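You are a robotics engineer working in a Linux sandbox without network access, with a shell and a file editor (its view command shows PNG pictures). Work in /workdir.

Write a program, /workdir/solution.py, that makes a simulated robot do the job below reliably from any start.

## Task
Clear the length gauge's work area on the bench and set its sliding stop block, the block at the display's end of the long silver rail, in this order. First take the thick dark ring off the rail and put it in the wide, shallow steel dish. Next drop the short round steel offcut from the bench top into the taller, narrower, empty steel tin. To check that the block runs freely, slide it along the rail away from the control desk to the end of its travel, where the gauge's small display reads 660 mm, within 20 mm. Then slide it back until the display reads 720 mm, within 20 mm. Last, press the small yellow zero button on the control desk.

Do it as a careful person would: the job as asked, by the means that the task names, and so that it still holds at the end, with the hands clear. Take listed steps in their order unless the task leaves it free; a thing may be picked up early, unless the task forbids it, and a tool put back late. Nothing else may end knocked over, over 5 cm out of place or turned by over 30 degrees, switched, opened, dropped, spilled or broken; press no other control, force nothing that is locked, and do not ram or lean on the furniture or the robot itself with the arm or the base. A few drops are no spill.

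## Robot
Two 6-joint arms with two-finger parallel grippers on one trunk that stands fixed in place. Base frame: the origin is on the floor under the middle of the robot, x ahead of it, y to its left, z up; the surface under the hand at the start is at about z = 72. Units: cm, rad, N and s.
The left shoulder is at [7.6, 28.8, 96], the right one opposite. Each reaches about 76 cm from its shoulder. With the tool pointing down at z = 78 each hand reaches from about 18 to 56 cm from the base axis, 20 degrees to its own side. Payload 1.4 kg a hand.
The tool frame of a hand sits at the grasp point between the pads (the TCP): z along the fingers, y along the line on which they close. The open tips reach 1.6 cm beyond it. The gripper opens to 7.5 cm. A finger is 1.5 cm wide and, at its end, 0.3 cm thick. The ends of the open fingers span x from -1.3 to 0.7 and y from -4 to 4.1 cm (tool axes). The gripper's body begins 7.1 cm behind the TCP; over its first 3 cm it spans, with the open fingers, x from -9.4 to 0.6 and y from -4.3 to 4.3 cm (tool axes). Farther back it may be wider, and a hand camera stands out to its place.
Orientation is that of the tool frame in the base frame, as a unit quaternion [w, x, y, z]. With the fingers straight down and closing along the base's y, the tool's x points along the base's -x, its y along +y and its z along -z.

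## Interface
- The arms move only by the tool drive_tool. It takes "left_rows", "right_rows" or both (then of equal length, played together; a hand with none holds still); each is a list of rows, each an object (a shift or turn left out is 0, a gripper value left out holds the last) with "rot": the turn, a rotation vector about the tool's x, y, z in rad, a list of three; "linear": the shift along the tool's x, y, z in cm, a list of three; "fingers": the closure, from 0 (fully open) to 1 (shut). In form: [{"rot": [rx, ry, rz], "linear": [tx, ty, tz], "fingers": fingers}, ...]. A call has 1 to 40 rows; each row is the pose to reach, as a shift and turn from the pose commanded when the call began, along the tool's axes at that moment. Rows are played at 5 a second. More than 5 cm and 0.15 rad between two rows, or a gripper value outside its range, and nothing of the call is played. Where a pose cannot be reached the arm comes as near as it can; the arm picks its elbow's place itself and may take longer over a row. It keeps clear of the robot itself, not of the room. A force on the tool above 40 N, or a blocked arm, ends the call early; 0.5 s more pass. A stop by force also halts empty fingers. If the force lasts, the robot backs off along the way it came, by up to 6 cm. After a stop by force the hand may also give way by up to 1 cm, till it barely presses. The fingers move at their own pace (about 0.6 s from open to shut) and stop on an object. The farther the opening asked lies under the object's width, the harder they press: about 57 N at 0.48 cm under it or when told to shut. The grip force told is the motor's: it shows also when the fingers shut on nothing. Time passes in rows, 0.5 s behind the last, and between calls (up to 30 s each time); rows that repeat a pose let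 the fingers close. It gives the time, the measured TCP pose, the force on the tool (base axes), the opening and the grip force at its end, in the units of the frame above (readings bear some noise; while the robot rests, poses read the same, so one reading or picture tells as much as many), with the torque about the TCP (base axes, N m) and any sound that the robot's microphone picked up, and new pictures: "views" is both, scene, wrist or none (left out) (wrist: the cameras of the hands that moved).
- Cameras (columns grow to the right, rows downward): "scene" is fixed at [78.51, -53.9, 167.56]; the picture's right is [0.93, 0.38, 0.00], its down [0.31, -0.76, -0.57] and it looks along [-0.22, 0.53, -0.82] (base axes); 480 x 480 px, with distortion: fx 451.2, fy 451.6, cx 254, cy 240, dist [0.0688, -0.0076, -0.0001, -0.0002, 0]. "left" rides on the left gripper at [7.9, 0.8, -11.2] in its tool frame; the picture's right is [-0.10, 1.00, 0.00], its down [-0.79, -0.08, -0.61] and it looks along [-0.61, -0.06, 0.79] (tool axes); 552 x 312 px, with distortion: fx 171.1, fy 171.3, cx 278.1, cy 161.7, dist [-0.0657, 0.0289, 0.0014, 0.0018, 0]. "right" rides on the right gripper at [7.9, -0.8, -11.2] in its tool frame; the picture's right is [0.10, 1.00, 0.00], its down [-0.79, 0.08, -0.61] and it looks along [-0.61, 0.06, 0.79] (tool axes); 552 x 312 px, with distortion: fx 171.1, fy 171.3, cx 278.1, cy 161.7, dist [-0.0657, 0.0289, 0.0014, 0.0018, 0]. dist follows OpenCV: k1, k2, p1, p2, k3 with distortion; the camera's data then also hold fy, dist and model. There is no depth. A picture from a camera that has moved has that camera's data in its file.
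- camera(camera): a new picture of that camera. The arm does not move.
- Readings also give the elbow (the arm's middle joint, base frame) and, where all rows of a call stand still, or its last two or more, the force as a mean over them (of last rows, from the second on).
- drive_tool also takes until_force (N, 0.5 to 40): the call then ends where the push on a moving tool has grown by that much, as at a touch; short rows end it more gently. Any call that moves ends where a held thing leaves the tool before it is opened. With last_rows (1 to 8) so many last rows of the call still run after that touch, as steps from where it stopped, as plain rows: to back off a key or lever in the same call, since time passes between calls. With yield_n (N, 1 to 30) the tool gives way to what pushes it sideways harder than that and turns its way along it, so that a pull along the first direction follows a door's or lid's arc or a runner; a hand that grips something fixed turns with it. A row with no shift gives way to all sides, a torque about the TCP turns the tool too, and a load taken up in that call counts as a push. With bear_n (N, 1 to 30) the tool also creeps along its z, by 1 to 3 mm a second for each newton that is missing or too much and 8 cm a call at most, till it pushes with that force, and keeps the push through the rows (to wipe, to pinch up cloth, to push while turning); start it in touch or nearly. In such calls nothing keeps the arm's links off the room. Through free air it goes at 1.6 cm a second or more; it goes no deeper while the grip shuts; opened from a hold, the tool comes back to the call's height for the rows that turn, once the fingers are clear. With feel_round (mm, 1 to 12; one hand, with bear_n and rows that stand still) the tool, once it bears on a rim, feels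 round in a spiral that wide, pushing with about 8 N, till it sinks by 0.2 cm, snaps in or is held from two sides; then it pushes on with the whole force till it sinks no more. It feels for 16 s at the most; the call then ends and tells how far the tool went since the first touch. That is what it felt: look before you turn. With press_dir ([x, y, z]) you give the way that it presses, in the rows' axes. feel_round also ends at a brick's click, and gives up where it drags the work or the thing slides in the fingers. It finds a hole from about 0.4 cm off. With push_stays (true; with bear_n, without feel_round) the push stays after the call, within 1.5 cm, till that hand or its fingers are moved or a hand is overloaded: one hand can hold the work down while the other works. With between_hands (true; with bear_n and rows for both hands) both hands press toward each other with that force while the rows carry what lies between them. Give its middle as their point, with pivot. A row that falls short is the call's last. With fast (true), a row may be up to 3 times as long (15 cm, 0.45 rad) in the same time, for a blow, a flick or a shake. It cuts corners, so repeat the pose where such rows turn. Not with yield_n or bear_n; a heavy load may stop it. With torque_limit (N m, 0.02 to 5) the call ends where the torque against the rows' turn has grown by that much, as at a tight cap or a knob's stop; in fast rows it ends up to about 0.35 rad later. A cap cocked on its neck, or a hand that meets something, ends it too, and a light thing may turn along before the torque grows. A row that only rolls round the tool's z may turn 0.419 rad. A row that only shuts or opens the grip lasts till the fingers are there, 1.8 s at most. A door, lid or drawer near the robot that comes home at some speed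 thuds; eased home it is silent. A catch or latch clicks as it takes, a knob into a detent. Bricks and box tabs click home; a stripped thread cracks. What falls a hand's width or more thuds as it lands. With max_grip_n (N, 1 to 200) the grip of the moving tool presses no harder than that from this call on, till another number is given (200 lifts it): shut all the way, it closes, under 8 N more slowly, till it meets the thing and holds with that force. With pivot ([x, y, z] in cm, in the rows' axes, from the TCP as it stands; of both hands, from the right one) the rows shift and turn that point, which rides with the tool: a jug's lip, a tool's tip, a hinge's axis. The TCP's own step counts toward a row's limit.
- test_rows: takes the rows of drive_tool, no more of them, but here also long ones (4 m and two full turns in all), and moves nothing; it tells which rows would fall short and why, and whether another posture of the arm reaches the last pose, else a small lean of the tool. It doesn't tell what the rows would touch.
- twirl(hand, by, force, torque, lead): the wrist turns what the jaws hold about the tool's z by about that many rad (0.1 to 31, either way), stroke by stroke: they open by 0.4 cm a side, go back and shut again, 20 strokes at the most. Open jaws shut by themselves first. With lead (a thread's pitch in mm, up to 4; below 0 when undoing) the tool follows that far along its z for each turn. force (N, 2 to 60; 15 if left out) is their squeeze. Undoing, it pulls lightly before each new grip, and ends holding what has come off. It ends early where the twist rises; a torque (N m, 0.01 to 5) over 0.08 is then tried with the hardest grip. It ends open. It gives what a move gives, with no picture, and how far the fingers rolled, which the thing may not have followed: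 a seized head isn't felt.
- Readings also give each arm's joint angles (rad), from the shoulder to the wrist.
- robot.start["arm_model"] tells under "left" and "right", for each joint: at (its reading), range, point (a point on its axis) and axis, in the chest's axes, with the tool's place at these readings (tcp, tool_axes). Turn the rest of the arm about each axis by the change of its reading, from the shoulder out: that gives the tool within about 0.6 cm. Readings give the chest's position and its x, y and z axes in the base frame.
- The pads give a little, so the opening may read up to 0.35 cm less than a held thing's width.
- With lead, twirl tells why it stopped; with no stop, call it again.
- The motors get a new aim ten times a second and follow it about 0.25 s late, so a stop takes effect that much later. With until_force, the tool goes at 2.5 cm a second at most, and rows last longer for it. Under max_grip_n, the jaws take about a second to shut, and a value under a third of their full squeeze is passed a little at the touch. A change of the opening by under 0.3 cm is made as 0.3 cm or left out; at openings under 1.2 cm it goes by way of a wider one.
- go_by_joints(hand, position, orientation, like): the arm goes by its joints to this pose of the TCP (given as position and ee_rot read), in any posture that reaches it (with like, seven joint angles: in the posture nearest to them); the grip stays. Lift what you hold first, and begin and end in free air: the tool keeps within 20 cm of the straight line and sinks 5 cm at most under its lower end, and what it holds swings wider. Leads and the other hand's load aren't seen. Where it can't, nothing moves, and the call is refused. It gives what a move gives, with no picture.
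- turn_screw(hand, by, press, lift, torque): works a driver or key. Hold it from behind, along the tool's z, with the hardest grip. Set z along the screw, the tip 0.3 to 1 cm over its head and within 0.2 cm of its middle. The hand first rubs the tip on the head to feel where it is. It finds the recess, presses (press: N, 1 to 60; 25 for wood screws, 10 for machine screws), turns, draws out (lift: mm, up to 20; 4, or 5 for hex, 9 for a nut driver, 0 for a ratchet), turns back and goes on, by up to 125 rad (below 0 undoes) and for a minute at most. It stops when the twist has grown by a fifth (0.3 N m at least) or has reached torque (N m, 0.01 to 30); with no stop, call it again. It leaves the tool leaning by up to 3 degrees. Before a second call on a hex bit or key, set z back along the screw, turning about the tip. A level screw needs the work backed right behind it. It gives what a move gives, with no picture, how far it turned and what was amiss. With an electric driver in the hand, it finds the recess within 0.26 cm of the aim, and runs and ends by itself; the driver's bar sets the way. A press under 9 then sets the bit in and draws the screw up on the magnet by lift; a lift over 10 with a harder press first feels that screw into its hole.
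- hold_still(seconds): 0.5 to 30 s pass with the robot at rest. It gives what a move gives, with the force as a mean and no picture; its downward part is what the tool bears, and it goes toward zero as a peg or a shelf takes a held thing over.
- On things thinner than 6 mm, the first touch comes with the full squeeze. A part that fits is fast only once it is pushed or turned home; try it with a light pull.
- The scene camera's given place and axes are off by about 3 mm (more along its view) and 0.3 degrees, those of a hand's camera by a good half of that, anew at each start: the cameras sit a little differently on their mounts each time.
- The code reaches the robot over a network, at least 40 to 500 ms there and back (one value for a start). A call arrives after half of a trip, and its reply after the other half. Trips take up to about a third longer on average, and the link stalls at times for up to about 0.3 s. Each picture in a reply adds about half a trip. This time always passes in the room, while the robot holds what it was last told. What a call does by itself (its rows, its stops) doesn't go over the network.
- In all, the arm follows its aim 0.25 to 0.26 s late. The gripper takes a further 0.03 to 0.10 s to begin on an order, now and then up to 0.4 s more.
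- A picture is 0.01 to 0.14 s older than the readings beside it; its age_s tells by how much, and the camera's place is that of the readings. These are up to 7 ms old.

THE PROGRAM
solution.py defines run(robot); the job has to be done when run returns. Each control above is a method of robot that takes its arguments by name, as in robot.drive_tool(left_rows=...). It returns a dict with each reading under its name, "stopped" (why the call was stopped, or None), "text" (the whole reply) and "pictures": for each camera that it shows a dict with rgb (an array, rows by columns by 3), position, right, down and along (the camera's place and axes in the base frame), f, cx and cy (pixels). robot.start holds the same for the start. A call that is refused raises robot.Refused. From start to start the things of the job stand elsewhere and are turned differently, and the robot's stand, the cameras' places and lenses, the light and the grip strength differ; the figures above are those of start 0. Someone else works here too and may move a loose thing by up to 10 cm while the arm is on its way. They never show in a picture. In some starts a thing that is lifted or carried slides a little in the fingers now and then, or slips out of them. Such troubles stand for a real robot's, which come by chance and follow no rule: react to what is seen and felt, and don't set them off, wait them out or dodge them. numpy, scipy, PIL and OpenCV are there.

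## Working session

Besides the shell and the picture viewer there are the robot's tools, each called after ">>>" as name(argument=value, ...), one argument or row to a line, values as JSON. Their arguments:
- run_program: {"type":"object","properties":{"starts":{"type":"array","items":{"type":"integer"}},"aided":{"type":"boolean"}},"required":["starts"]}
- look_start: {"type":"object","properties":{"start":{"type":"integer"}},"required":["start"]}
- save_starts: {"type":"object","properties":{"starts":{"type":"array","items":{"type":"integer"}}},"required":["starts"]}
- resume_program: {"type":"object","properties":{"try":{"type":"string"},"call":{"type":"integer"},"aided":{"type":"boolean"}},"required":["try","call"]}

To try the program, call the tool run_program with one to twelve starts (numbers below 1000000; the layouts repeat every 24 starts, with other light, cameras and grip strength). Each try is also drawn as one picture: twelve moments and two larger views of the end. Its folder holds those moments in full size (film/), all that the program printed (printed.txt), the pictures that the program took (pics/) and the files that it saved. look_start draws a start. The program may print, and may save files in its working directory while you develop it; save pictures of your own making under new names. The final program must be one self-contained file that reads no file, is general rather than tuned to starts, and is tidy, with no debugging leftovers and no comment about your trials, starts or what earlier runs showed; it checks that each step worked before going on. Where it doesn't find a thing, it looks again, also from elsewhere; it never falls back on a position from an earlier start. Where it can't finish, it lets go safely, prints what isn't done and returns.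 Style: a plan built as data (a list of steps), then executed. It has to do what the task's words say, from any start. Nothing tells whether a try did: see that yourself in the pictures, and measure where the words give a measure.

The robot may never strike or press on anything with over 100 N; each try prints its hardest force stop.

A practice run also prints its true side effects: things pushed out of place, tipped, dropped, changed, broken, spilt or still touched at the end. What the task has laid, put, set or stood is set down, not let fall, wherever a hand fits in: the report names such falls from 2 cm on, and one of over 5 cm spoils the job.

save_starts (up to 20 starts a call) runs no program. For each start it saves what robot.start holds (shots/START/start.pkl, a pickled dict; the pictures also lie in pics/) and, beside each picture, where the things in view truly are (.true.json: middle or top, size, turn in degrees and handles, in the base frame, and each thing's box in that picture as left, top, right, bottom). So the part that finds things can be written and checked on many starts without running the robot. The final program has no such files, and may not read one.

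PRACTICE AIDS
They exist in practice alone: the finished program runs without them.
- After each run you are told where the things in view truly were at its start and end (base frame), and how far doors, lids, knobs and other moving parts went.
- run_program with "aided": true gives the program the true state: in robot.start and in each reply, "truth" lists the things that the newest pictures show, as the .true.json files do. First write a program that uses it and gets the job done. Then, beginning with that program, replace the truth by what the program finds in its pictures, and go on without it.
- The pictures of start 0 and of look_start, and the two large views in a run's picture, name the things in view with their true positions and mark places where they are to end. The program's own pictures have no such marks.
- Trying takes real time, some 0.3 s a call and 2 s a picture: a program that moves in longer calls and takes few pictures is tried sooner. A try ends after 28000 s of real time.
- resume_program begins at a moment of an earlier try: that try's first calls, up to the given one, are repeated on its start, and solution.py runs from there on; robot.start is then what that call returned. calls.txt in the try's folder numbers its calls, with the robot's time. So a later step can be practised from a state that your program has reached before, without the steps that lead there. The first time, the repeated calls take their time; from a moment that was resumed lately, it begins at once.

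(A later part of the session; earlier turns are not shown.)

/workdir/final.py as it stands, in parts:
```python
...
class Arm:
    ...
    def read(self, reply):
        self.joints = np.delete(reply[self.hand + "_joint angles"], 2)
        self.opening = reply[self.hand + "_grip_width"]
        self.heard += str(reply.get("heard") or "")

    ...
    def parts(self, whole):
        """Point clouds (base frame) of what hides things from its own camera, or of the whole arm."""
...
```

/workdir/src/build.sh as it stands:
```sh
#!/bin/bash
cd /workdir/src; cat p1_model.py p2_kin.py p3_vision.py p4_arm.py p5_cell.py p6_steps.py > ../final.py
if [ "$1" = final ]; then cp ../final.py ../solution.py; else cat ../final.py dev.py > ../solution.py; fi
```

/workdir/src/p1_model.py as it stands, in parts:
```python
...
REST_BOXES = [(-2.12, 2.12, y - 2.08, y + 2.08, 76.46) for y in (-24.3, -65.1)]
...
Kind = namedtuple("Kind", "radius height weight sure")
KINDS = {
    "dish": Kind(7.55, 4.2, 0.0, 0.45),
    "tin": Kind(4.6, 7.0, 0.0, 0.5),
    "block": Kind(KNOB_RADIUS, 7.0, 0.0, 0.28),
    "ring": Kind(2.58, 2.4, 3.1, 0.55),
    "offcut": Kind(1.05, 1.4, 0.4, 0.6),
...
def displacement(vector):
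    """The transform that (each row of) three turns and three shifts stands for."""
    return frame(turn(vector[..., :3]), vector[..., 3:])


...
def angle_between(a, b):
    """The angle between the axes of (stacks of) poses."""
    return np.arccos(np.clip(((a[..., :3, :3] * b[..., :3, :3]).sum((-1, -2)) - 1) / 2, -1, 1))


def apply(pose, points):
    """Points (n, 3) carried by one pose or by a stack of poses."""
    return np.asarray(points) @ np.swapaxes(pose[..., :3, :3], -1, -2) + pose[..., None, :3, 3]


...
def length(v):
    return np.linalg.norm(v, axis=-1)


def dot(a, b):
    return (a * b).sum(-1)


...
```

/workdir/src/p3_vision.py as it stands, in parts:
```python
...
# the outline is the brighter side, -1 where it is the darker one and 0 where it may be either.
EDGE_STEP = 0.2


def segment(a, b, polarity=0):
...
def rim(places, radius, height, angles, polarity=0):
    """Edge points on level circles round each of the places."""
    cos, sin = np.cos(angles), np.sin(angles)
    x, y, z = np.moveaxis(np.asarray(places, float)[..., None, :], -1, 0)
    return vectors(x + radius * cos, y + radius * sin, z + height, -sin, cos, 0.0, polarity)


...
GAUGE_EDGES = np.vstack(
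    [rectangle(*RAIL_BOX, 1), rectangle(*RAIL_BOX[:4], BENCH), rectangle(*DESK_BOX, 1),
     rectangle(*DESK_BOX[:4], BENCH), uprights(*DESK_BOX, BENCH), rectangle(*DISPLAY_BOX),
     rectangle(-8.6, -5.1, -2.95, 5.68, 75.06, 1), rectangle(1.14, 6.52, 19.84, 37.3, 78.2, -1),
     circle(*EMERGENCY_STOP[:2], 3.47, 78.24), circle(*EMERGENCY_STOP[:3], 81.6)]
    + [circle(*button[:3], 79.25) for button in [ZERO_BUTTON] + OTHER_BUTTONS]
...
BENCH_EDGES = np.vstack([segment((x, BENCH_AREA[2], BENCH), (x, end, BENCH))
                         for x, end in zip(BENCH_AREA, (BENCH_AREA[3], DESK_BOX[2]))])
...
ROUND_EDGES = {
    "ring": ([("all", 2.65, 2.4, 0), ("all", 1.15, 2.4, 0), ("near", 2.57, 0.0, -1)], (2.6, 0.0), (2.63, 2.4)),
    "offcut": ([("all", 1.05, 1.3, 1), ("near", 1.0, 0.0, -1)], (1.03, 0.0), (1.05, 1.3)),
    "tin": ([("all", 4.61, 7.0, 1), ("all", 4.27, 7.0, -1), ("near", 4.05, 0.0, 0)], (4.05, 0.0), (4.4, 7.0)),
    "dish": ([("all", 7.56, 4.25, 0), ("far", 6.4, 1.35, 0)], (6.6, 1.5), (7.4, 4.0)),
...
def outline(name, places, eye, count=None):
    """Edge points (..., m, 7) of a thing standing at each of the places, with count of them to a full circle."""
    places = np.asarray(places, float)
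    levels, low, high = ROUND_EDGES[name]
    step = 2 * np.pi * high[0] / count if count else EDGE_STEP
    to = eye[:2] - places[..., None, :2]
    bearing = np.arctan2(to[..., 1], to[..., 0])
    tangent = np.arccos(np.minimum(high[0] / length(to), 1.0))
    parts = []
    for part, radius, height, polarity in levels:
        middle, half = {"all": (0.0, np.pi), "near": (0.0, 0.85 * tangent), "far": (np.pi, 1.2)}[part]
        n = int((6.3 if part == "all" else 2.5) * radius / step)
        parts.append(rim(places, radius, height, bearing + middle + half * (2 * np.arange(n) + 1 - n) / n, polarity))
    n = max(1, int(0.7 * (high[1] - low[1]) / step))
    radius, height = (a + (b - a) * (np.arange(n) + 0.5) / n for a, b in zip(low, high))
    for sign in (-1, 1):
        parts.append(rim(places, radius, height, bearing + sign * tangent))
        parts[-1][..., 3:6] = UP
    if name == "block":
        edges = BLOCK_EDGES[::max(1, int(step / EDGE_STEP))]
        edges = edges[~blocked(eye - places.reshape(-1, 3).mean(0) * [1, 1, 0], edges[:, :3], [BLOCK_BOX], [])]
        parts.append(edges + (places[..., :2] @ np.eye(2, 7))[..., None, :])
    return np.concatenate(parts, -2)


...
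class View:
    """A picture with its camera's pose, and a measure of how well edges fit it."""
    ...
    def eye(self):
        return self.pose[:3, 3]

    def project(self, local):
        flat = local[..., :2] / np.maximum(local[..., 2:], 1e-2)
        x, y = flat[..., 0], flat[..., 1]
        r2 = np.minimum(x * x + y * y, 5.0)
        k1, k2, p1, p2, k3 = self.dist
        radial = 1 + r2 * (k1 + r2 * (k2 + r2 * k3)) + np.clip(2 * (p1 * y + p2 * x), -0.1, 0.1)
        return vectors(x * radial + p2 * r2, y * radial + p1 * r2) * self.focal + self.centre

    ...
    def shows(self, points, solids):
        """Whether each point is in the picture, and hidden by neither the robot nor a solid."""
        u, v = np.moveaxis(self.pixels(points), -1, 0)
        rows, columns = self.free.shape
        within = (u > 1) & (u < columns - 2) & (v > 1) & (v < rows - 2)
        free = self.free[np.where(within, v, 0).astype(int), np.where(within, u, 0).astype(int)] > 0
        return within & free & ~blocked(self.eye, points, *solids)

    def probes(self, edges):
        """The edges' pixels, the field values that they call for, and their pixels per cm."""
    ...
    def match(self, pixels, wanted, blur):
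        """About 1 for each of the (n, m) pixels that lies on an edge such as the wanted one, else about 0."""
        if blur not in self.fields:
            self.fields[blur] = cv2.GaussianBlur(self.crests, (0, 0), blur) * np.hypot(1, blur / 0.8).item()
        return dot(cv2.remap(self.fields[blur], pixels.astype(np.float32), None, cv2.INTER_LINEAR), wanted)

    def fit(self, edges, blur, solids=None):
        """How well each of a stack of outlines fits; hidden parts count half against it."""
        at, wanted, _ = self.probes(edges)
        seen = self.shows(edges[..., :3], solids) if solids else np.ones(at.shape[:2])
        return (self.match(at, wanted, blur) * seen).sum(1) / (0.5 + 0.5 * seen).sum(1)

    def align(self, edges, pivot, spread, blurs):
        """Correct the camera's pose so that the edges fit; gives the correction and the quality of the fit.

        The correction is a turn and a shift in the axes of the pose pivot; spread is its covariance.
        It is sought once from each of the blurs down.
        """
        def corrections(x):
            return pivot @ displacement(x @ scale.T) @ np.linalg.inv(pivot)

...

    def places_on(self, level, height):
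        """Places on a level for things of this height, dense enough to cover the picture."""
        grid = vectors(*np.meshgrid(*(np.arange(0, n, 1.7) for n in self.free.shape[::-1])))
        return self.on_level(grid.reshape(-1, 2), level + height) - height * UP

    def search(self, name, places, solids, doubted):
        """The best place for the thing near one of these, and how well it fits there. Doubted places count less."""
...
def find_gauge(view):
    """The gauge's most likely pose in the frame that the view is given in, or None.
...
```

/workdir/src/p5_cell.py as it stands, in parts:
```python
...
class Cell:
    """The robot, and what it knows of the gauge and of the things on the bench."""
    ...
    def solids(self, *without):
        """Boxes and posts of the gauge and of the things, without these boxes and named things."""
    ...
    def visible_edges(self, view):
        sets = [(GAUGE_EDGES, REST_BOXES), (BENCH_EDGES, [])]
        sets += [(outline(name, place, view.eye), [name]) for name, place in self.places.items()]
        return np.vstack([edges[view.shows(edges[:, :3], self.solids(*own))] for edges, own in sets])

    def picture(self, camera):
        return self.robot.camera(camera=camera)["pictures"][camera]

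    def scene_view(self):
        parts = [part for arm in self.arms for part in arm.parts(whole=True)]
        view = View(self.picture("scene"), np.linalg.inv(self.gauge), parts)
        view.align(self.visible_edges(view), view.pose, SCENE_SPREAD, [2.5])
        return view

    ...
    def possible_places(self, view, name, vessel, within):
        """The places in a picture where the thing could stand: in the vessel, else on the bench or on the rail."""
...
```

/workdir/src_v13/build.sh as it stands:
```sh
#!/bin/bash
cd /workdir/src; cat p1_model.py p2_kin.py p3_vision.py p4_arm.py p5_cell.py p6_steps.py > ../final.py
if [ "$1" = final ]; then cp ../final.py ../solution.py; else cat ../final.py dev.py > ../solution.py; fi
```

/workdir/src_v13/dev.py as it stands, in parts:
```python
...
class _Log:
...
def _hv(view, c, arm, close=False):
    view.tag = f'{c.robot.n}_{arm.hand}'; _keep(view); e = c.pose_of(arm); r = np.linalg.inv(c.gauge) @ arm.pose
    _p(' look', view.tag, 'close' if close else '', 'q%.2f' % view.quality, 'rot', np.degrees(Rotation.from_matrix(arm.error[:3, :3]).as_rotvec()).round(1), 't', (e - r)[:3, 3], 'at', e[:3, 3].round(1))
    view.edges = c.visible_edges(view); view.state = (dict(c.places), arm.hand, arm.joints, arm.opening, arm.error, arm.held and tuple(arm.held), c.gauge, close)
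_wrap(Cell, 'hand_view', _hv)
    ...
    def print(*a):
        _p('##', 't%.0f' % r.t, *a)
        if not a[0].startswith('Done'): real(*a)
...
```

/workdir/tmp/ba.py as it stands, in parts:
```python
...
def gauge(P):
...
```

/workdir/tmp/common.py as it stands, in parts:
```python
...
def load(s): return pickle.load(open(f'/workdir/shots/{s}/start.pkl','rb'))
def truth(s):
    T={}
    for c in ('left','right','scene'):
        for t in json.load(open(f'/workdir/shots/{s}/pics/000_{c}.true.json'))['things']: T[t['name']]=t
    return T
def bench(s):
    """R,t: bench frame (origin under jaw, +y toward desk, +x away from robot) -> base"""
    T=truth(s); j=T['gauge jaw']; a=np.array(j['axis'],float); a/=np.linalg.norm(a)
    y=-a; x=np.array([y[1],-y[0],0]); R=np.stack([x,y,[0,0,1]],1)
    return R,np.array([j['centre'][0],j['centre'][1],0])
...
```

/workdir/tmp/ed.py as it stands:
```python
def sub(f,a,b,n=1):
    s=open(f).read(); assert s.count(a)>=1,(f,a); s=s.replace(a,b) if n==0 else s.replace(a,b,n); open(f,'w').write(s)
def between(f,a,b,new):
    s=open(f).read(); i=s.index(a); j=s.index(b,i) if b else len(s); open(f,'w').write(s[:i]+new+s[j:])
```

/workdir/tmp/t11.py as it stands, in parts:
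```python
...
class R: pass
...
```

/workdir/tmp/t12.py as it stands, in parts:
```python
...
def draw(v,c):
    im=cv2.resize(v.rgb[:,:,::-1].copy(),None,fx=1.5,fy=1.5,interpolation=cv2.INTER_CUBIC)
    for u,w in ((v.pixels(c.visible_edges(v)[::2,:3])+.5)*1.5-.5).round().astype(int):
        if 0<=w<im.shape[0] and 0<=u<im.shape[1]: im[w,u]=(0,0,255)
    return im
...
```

View /workdir/tmp/a.png

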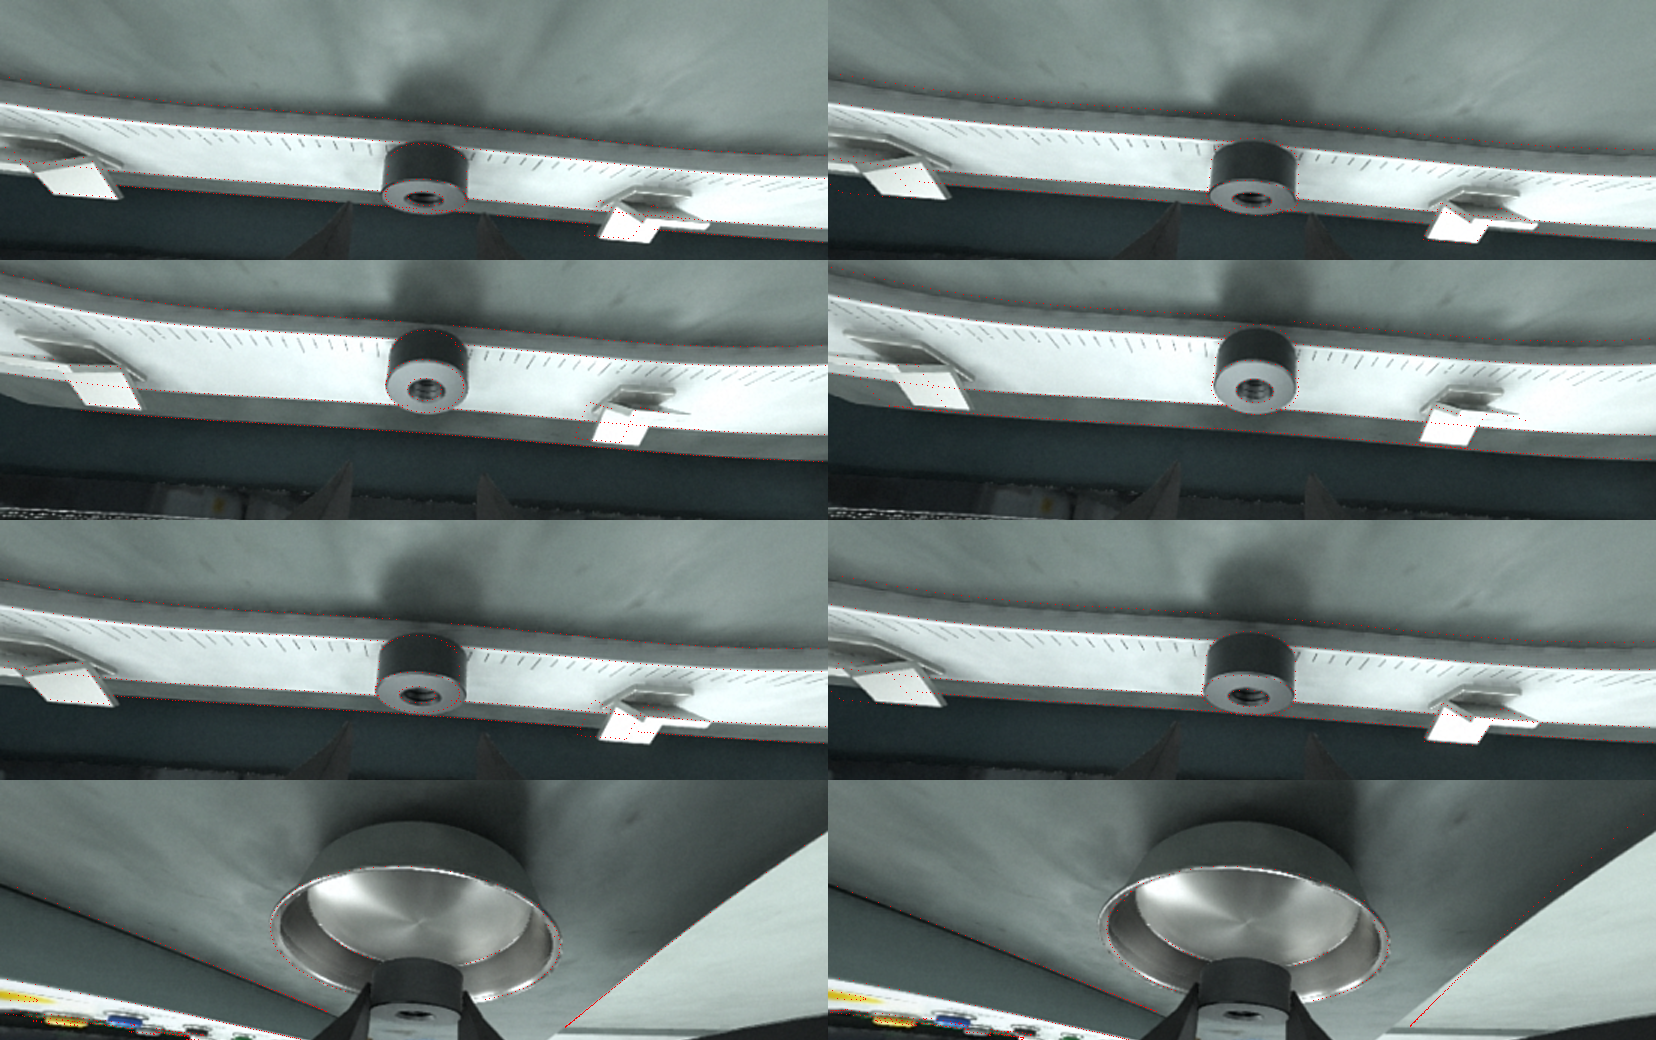

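```bash
cd /workdir/src; python3 - <<'EOF'
exec(open('../tmp/ed.py').read())
between('p3_vision.py','    def align(self','    def places_on','''    def align(self, fixed, loose, pivot, spread, blurs):
        """Correct the camera's pose so that the edges fit; gives the correction and the quality of the fit.

        The correction is a turn and a shift in the axes of the pose pivot; spread is its covariance.
        The loose edges may shift a little against the fixed ones. The search is made once from each blur.
        """
        def poses(x):
            return pivot @ displacement(x[..., :6] @ scale.T) @ np.linalg.inv(pivot) @ self.pose

        def pixels(x):
            points = edges[:, :3] + edges[:, 7:] * (x[:, None, 6:] @ np.eye(2, 3))
            return self.project(apply(np.linalg.inv(poses(x)), points))

        def cost(x, blur):
            return 0.5 * dot(x, x) - self.match(pixels(x), wanted, blur).sum(1)

        def narrow_down(first):
            best = np.zeros((1, 8))
            stages = [(first, 100.0, 2500)] + [(max(0.7, first * 0.72 ** i), first * 0.66 ** (i - 1), 600)
                                               for i in range(1, 10)]
            for blur, scatter, count in stages:
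                noise = random.multivariate_normal(np.zeros(8), np.linalg.inv(np.eye(8) + stiffness / scatter ** 2), count)
                x = np.vstack([best, best[random.integers(len(best), size=count)] + noise])
                best = x[np.argsort(cost(x, blur))[:count // 30]]
            return best[:8].mean(0)

        if len(fixed) < 20:
            return np.zeros(6), 0.0
        random, scale = np.random.default_rng(0), np.linalg.cholesky(spread)
        edges = np.c_[np.vstack([fixed, loose]), np.repeat([0.0, PLACE_SPREAD], [len(fixed), len(loose)])]
        run = np.cumsum(np.minimum(self.probes(edges)[2] * EDGE_STEP, 4.0))
        edges = edges[np.unique(np.searchsorted(run, np.arange(0, run[-1], max(3.0, run[-1] / 400))))]
        wanted = self.probes(edges)[1]
        slopes = (pixels(0.01 * np.eye(8)) - pixels(np.zeros((1, 8)))).reshape(8, -1) * 100
        stiffness = slopes @ slopes.T / len(edges)
        candidates = np.array([narrow_down(blur) for blur in blurs])
        best = candidates[cost(candidates, 0.7).argmin()]
        quality = self.match(pixels(best[None]), wanted, 0.0).mean()
        self.pose = poses(best)
        return scale @ best[:6], quality

''')
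sub('p3_vision.py','EDGE_STEP = 0.2\n','EDGE_STEP = 0.2\nPLACE_SPREAD = 0.3  # how far a loose thing may be from where it was seen\n')
between('p5_cell.py','        sets = [(GAUGE_EDGES','    def picture','''        """The fixed edges and those of the things that a picture should show."""
        def shown(edges, *own):
            return edges[view.shows(edges[:, :3], self.solids(*own))]

        things = [shown(outline(name, place, view.eye), name) for name, place in self.places.items()]
        return np.vstack([shown(GAUGE_EDGES, *REST_BOXES), shown(BENCH_EDGES)]), np.vstack([np.zeros((0, 7))] + things)

''')
sub('p5_cell.py','view.align(self.visible_edges(view)','view.align(*self.visible_edges(view)',0)
sub('dev.py','view.edges = c.visible_edges(view)','view.edges = np.vstack(c.visible_edges(view))',0)
sub('../tmp/t12.py','c.visible_edges(v)[','np.vstack(c.visible_edges(v))[')
EOF
./build.sh; cd ..; python3 tmp/t12.py 013_start9 11 23 26 35 & python3 tmp/t11.py 013_start9 013_start8; wait
```

```text
11_right [ 2.31  3.79 -1.58] [ 1.4  -2.02 -0.4 ] [ 2.17  2.44 -1.59] [ 1.33 -1.12  0.33]
23_right [ 2.1   4.32 -1.65] [ 1.45 -1.64 -0.96] [ 2.24  1.64 -1.53] [ 1.67 -1.26  0.34]
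26_right [ 2.54  3.87 -1.46] [ 1.52 -1.96 -0.33] [ 2.29  2.58 -1.52] [ 1.51 -1.31  0.31]
35_right [ 2.52  4.2  -1.8 ] [ 2.84 -0.29 -1.  ] [5.64 5.1  1.09] [1.25 1.3  0.4 ]
/workdir/runs/013_start9/log.pkl
  8_right     ring   q 0.75>0.84 surprise 3.6 2.0 vs old 2.9 1.5 [0.67] [0.85, 0.83] ref [ 0.09 -0.23  0.55] 0.5
  11_right  c ring   q 0.78>0.72 surprise 1.0 0.9 vs old 1.2 0.8 [0.66] [0.82, 0.8] ref [-0.03  0.04 -0.18] 0.8
  23_right    ring   q 0.74>0.79 surprise 0.4 0.2 vs old 1.5 0.7 [0.67] [0.88, 0.88] ref [ 0.01  0.23 -0.37] 0.7
  26_right  c ring   q 0.79>0.76 surprise 0.4 0.2 vs old 0.9 0.7 [0.71] [0.85, 0.83] ref [-0.02  0.09 -0.23] 0.0
  33_right    dish   q 0.53>0.80 surprise 0.7 1.9 vs old 4.4 2.8 [0.27, 0.64, 0.64] [0.59, 0.6] 
  35_right  c dish   q 0.69>0.58 surprise 0.4 0.6 vs old 4.5 2.8 [0.59] [0.19, 0.44] ref [1.27 0.87 1.99] 3.7
  42_right    ring   q 0.69>0.71 surprise 1.1 1.7 vs old 3.4 1.6 [0.53] [] 
  47_right    offcut q 0.72>0.77 surprise 1.1 0.9 vs old 1.1 0.8 [0.86] [0.91, 0.91] ref [-0.02  0.   -0.08] 0.0
  50_right  c offcut q 0.76>0.69 surprise 1.5 0.7 vs old 1.8 0.1 [0.82] [0.88, 0.87] ref [ 0.01  0.08 -0.37] 2.1
  59_right    tin    q 0.48>0.81 surprise 0.8 1.2 vs old 3.1 1.6 [0.56, 0.63] [0.82, 0.85] 
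  62_right  c tin    q 0.63>0.82 surprise 0.6 0.4 vs old 3.2 1.6 [0.54] [0.1, 0.83, 0.83] ref [-0.    0.   -0.03] 0.7
  67_right    offcut q 0.61>0.59 surprise 0.7 0.9 vs old 3.3 1.6 [0.38, 0.35] [] 
/workdir/runs/013_start8/log.pkl
  8_right     ring   q 0.70>0.76 surprise 2.8 1.3 vs old 1.7 0.4 [0.67] [0.63, 0.62] ref [-0.05  0.15 -0.19] 0.9
  10_right  c ring   q 0.80>0.79 surprise 0.5 0.1 vs old 0.8 0.4 [0.78] [0.75, 0.75] ref [-0.01 -0.06  0.15] 0.0
  18_right    dish   q 0.68>0.71 surprise 1.3 0.8 vs old 0.8 0.4 [0.66] [0.68, 0.69] ref [ 0.15  0.35 -0.26] 0.5
  21_right  c dish   q 0.69>0.73 surprise 0.1 0.2 vs old 0.8 0.4 [0.62] [0.64, 0.65] ref [ 0.28  0.29 -0.44] 0.0
  27_right    ring   q 0.71>0.74 surprise 0.6 0.4 vs old 1.6 0.7 [0.64] [] 
  34_left     offcut q 0.81>0.83 surprise 1.9 1.2 vs old 0.5 0.1 [0.88] [0.89, 0.89] ref [ 0.02 -0.02 -0.02] 0.3
  37_left   c offcut q 0.68>0.77 surprise 0.8 0.2 vs old 0.8 0.2 [0.81, 0.82] [0.82, 0.78] ref [-0.03 -0.    0.09] 1.5
  46_left     tin    q 0.74>0.83 surprise 0.4 0.9 vs old 0.5 0.3 [0.62] [0.82, 0.82] ref [ 0.02  0.04 -0.13] 0.7
  48_left   c tin    q 0.72>0.78 surprise 0.2 0.2 vs old 0.7 0.3 [0.53] [0.73, 0.73] ref [ 0.03  0.02 -0.04] 0.5
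  54_left     offcut q 0.73>0.82 surprise 0.3 0.5 vs old 0.1 0.1 [0.45] [] 
  61_left     block  q 0.79>0.85 surprise 1.0 0.8 vs old 0.5 0.1 [0.52] [0.52, 0.52] 
  64_left   c block  q 0.84>0.87 surprise 0.1 0.2 vs old 0.4 0.1 [0.44] [0.43, 0.44] 
```

View /workdir/tmp/a.png

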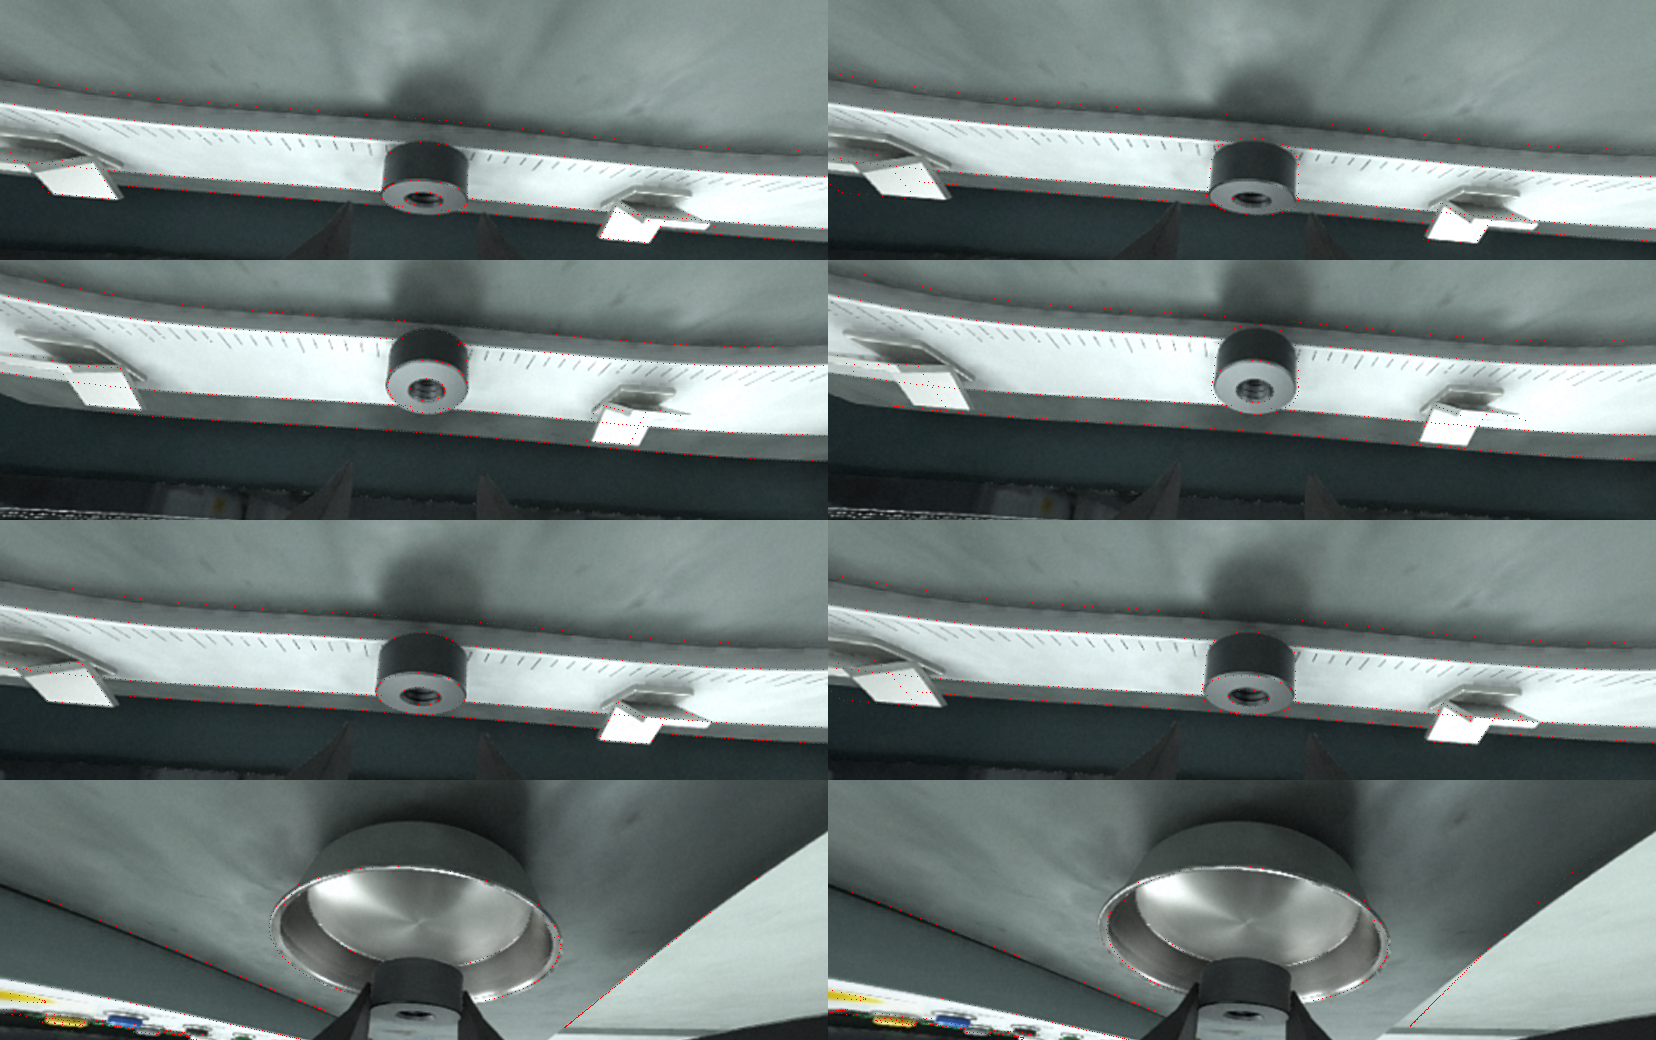

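```bash
cd /workdir; cat > tmp/t15.py <<'EOF'
import sys
sys.argv,args=sys.argv[:1],sys.argv[1:]
exec(open('/workdir/tmp/t11.py').read());exec(open('/workdir/tmp/common.py').read())
N={'ring': 'thread ring gauge', 'offcut': 'steel offcut', 'tin': 'scrap tin', 'dish': 'steel parts dish','block':'gauge jaw'}
for s in range(int(args[0]),int(args[1]),int(args[2])):
    r=R();r.start=load(s);c=Cell(r);c.picture=lambda cam:r.start['pictures'][cam];c.lookouts=lambda:iter(());T=truth(s);Rg,tg=bench(s)
    Q=[];oa=View.align
    def al(*a): x=oa(*a);Q.append(x[1]);return x
    View.align=al
    try: c.find_gauge()
    except Failed: print(s,'no gauge',Q);View.align=oa;continue
    v=c.scene_view();View.align=oa;out=''
    for n in KINDS:
        p,f=v.search(n,c.possible_places(v,n,None,None),c.solids(n),[])
        if f>=KINDS[n].sure: c.places[n]=p
        e=length((p-(np.array(T[N[n]]['centre'])-tg)@Rg)[:2]) if N[n] in T and p is not None else np.nan
        out+=' %s %.2f%s %.1f'%(n,f,' ' if f>=KINDS[n].sure else '?',e)
    print(s,'q %.2f'%Q[-1],'gauge %.1f %.1f'%(length(c.gauge[:3,3]-tg),np.degrees(angle_between(c.gauge,Rg))),out,flush=True)
EOF
python3 tmp/t15.py 0 40 2 > tmp/o1.txt & python3 tmp/t15.py 1 40 2 > tmp/o2.txt; wait; sort -n tmp/o1.txt tmp/o2.txt
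```

```text
0 q 0.87 gauge 1.1 0.2  dish 0.82  0.4 tin 0.71  0.4 block 0.39  0.2 ring 0.85  0.6 offcut 0.78  0.2
1 q 0.79 gauge 0.3 0.3  dish 0.68  0.1 tin 0.53  0.5 block 0.56  0.1 ring 0.73  0.4 offcut 0.81  0.3
2 q 0.81 gauge 0.5 0.4  dish 0.75  0.1 tin 0.81  0.2 block 0.52  0.1 ring 0.68  0.3 offcut 0.82  0.1
3 q 0.76 gauge 0.8 0.1  dish 0.79  0.3 tin 0.70  0.4 block 0.59  0.2 ring 0.81  0.5 offcut 0.81  0.2
4 q 0.89 gauge 0.2 0.0  dish 0.74  0.3 tin 0.67  0.3 block 0.44  0.5 ring 0.81  0.5 offcut 0.83  0.2
5 q 0.88 gauge 0.3 0.0  dish 0.77  0.2 tin 0.75  0.4 block 0.58  0.1 ring 0.69  0.2 offcut 0.80  0.2
6 q 0.69 gauge 0.5 0.1  dish 0.69  0.4 tin 0.52  0.4 block 0.55  0.1 ring 0.73  0.3 offcut 0.82  0.3
7 q 0.86 gauge 0.5 0.5  dish 0.78  0.3 tin 0.80  0.4 block 0.51  0.1 ring 0.87  0.4 offcut 0.78  0.2
8 q 0.92 gauge 0.6 0.0  dish 0.83  0.3 tin 0.78  0.4 block 0.64  0.2 ring 0.86  0.4 offcut 0.81  0.2
9 q 0.61 gauge 2.1 0.0  dish 0.59  0.5 tin 0.36? 0.2 block 0.51  0.1 ring 0.73  0.2 offcut 0.71  0.1
10 q 0.88 gauge 0.8 0.3  dish 0.70  0.3 tin 0.59  0.3 block 0.49  0.2 ring 0.91  0.5 offcut 0.81  0.2
11 q 0.88 gauge 0.5 0.2  dish 0.70  0.7 tin 0.77  0.3 block 0.49  0.3 ring 0.72  0.5 offcut 0.80  0.2
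12 q 0.86 gauge 0.1 0.2  dish 0.77  0.2 tin 0.61  0.3 block 0.53  0.2 ring 0.76  0.5 offcut 0.83  0.1
13 q 0.81 gauge 0.4 0.1  dish 0.76  0.5 tin 0.81  0.6 block 0.58  0.1 ring 0.90  0.4 offcut 0.81  0.3
14 q 0.76 gauge 0.1 0.2  dish 0.77  0.3 tin 0.68  0.4 block 0.59  0.3 ring 0.74  0.5 offcut 0.81  0.3
15 q 0.88 gauge 0.3 0.3  dish 0.71  0.4 tin 0.62  0.2 block 0.47  0.2 ring 0.84  0.5 offcut 0.83  0.3
16 q 0.74 gauge 0.7 0.1  dish 0.70  0.3 tin 0.60  0.4 block 0.57  0.3 ring 0.69  0.5 offcut 0.79  0.2
17 q 0.65 gauge 0.3 0.2  dish 0.54  0.3 tin 0.53  0.5 block 0.63  0.2 ring 0.67  0.5 offcut 0.82  0.4
18 q 0.87 gauge 1.1 0.3  dish 0.76  0.3 tin 0.68  0.3 block 0.52  0.1 ring 0.78  0.5 offcut 0.78  0.3
19 q 0.87 gauge 0.7 0.2  dish 0.70  0.3 tin 0.68  0.3 block 0.48  0.2 ring 0.81  0.6 offcut 0.83  0.4
20 q 0.71 gauge 0.3 0.3  dish 0.72  0.5 tin 0.61  0.4 block 0.65  0.2 ring 0.70  0.4 offcut 0.74  0.1
21 q 0.89 gauge 0.3 0.2  dish 0.77  0.4 tin 0.77  0.3 block 0.44  0.3 ring 0.82  0.6 offcut 0.80  0.3
22 q 0.72 gauge 0.4 0.1  dish 0.64  0.3 tin 0.56  0.5 block 0.63  0.2 ring 0.73  0.4 offcut 0.78  0.2
23 q 0.91 gauge 0.6 0.1  dish 0.79  0.3 tin 0.71  0.3 block 0.58  0.0 ring 0.89  0.4 offcut 0.83  0.3
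24 q 0.91 gauge 0.4 0.1  dish 0.84  0.3 tin 0.73  0.4 block 0.55  0.1 ring 0.81  0.5 offcut 0.81  0.2
25 q 0.93 gauge 0.4 0.1  dish 0.78  0.4 tin 0.85  0.4 block 0.61  0.2 ring 0.90  0.5 offcut 0.77  0.3
26 q 0.80 gauge 1.0 0.4  dish 0.83  0.2 tin 0.73  0.4 block 0.56  0.3 ring 0.79  0.4 offcut 0.82  0.2
27 q 0.81 gauge 1.1 0.1  dish 0.66  0.3 tin 0.57  0.4 block 0.54  0.2 ring 0.91  0.4 offcut 0.86  0.2
28 q 0.87 gauge 1.6 0.0  dish 0.69  0.4 tin 0.61  0.3 block 0.43  0.2 ring 0.85  0.4 offcut 0.80  0.2
29 q 0.84 gauge 0.8 0.4  dish 0.72  0.4 tin 0.73  0.4 block 0.66  0.2 ring 0.76  0.4 offcut 0.77  0.2
30 q 0.86 gauge 0.2 0.1  dish 0.83  0.3 tin 0.71  0.4 block 0.61  0.2 ring 0.82  0.3 offcut 0.82  0.3
31 q 0.90 gauge 0.2 0.1  dish 0.77  0.5 tin 0.73  0.6 block 0.61  0.1 ring 0.90  0.4 offcut 0.79  0.2
32 q 0.75 gauge 0.9 0.1  dish 0.63  0.3 tin 0.69  0.3 block 0.57  0.1 ring 0.88  0.4 offcut 0.71  0.2
33 q 0.73 gauge 0.3 0.0  dish 0.64  0.3 tin 0.62  0.3 block 0.63  0.1 ring 0.82  0.5 offcut 0.80  0.3
34 q 0.91 gauge 0.7 0.1  dish 0.69  0.3 tin 0.69  0.5 block 0.56  0.1 ring 0.83  0.4 offcut 0.79  0.2
35 q 0.89 gauge 0.2 0.1  dish 0.65  0.3 tin 0.67  0.3 block 0.46  0.3 ring 0.77  0.4 offcut 0.81  0.2
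36 q 0.89 gauge 0.3 0.2  dish 0.77  0.3 tin 0.67  0.4 block 0.58  0.2 ring 0.84  0.5 offcut 0.83  0.2
37 q 0.88 gauge 0.5 0.1  dish 0.84  0.3 tin 0.75  0.4 block 0.59  0.2 ring 0.78  0.4 offcut 0.81  0.2
38 q 0.89 gauge 0.6 0.1  dish 0.74  0.3 tin 0.75  0.4 block 0.55  0.2 ring 0.90  0.5 offcut 0.77  0.2
39 q 0.79 gauge 0.6 0.2  dish 0.72  0.5 tin 0.71  0.2 block 0.53  0.3 ring 0.83  0.4 offcut 0.59? 0.3
```

```bash
cd /workdir/src; python3 - <<'EOF'
exec(open('../tmp/ed.py').read())
sub('p3_vision.py','''        parts.append(rim(places, radius, height, bearing + middle + half * (2 * np.arange(n) + 1 - n) / n, polarity))
''','''        angles = bearing + middle + half * (2 * np.arange(n) + 1 - n) / n
        parts.append(rim(places, radius + polarity * bleed, height, angles, polarity))
''')
sub('p3_vision.py','''    parts = []
    for part, radius''','''    parts, bleed = [], BLEED * length(eye - places[..., None, :])
    for part, radius''')
sub('p3_vision.py','PLACE_SPREAD = 0.3','BLEED = 0.001  # rad by which a bright side seems to spread over a dark one\nPLACE_SPREAD = 0.3')
sub('p3_vision.py','[("all", 4.61, 7.0, 1), ("all", 4.27, 7.0, -1)','[("all", 4.59, 7.0, 1), ("all", 4.29, 7.0, -1)')
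sub('p3_vision.py','[("all", 1.05, 1.3, 1), ("near", 1.0, 0.0, -1)]','[("all", 1.02, 1.3, 1), ("near", 1.03, 0.0, -1)]')
sub('p3_vision.py','("near", 2.57, 0.0, -1)','("near", 2.6, 0.0, -1)')
sub('../tmp/t15.py',"        out+=","        if e<1: ER.setdefault(n,[]).append(np.r_[(p-(np.array(T[N[n]]['centre'])-tg)@Rg)[:2],f])\n        out+=")
sub('../tmp/t15.py',"for s in range(int","ER={}\nfor s in range(int")
open('../tmp/t15.py','a').write("for n,e in ER.items(): print('99',n,len(e),np.mean(e,0),np.std(e,0),np.min(e,0)[2].round(2))\n")
EOF
./build.sh; cd ..; python3 tmp/t15.py 0 40 2 > tmp/o1.txt & python3 tmp/t15.py 1 40 2 > tmp/o2.txt; wait; sort -n tmp/o1.txt tmp/o2.txt | grep -E '^99|\?|^9 |^17 '
```

```text
9 q 0.61 gauge 2.1 0.0  dish 0.59  0.5 tin 0.50  0.2 block 0.51  0.1 ring 0.73  0.3 offcut 0.67  0.1
17 q 0.65 gauge 0.3 0.2  dish 0.54  0.3 tin 0.67  0.5 block 0.63  0.2 ring 0.66  0.4 offcut 0.77  0.4
32 q 0.75 gauge 0.9 0.1  dish 0.63  0.3 tin 0.82  0.3 block 0.57  0.2 ring 0.89  0.4 offcut 0.56? 0.3
39 q 0.79 gauge 0.6 0.2  dish 0.72  0.5 tin 0.83  0.2 block 0.52  0.3 ring 0.84  0.4 offcut 0.46? 45.6
99 block 20 [ 0.   -0.15  0.55] [0.   0.1  0.06] 0.44
99 block 20 [ 0.   -0.17  0.55] [0.   0.1  0.07] 0.39
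99 dish 20 [-0.3  -0.01  0.75] [0.08 0.08 0.06] 0.63
99 dish 20 [-0.35 -0.07  0.72] [0.12 0.1  0.07] 0.54
99 offcut 18 [-0.13 -0.21  0.73] [0.07 0.06 0.05] 0.65
99 offcut 20 [-0.1  -0.18  0.74] [0.05 0.06 0.05] 0.56
99 ring 20 [-0.01 -0.41  0.81] [0.1  0.11 0.07] 0.66
99 ring 20 [-0.01 -0.42  0.8 ] [0.07 0.1  0.07] 0.69
99 tin 20 [-0.27 -0.2   0.8 ] [0.1  0.12 0.09] 0.5
99 tin 20 [-0.27 -0.21  0.8 ] [0.08 0.1  0.06] 0.66
```

```bash
cd /workdir/src; python3 - <<'EOF'
exec(open('../tmp/ed.py').read())
sub('p3_vision.py','radius + polarity * bleed, height','radius + polarity * bleed * (part == "thin"), height')
sub('p3_vision.py','{"all": (0.0, np.pi), "near": (0.0, 0.85 * tangent), "far": (np.pi, 1.2)}[part]','{"near": (0.0, 0.85 * tangent), "far": (np.pi, 1.2)}.get(part, (0.0, np.pi))')
sub('p3_vision.py','(6.3 if part == "all" else 2.5)','(2.5 if part in ("near", "far") else 6.3)')
sub('p3_vision.py','[("all", 4.59, 7.0, 1), ("all", 4.29, 7.0, -1)','[("thin", 4.59, 7.0, 1), ("thin", 4.29, 7.0, -1)')
sub('p3_vision.py','rad by which a bright side seems to spread over a dark one','rad by which a thin bright line seems to spread to each side')
sub('p3_vision.py','[("all", 1.02, 1.3, 1), ("near", 1.03, 0.0, -1)]','[("all", 1.03, 1.32, 1), ("near", 1.03, 0.0, -1)]')
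sub('p1_model.py','"tin": Kind(4.6, 7.0, 0.0, 0.5)','"tin": Kind(4.6, 7.0, 0.0, 0.45)')
EOF
./build.sh; cd ..; python3 tmp/t15.py 0 40 2 > tmp/o1.txt & python3 tmp/t15.py 1 40 2 > tmp/o2.txt; wait; sort -n tmp/o1.txt tmp/o2.txt | grep -E '^99|\?|^9 |^17 '
```

```text
9 q 0.61 gauge 2.1 0.0  dish 0.59  0.5 tin 0.50  0.2 block 0.51  0.1 ring 0.72  0.2 offcut 0.73  0.1
17 q 0.65 gauge 0.3 0.2  dish 0.54  0.3 tin 0.67  0.5 block 0.63  0.2 ring 0.67  0.5 offcut 0.82  0.4
39 q 0.79 gauge 0.6 0.2  dish 0.72  0.5 tin 0.83  0.2 block 0.53  0.3 ring 0.83  0.4 offcut 0.60? 0.2
99 block 20 [ 0.   -0.15  0.55] [0.   0.08 0.06] 0.44
99 block 20 [ 0.   -0.16  0.55] [0.   0.09 0.07] 0.39
99 dish 20 [-0.3  -0.01  0.75] [0.08 0.08 0.06] 0.63
99 dish 20 [-0.35 -0.07  0.72] [0.12 0.1  0.07] 0.54
99 offcut 20 [-0.1  -0.18  0.81] [0.03 0.06 0.03] 0.74
99 offcut 20 [-0.11 -0.21  0.8 ] [0.08 0.06 0.05] 0.6
99 ring 20 [-0.01 -0.41  0.81] [0.1  0.11 0.07] 0.67
99 ring 20 [-0.02 -0.43  0.8 ] [0.07 0.08 0.07] 0.68
99 tin 20 [-0.27 -0.2   0.8 ] [0.1  0.12 0.09] 0.5
99 tin 20 [-0.27 -0.21  0.8 ] [0.08 0.1  0.06] 0.66
```

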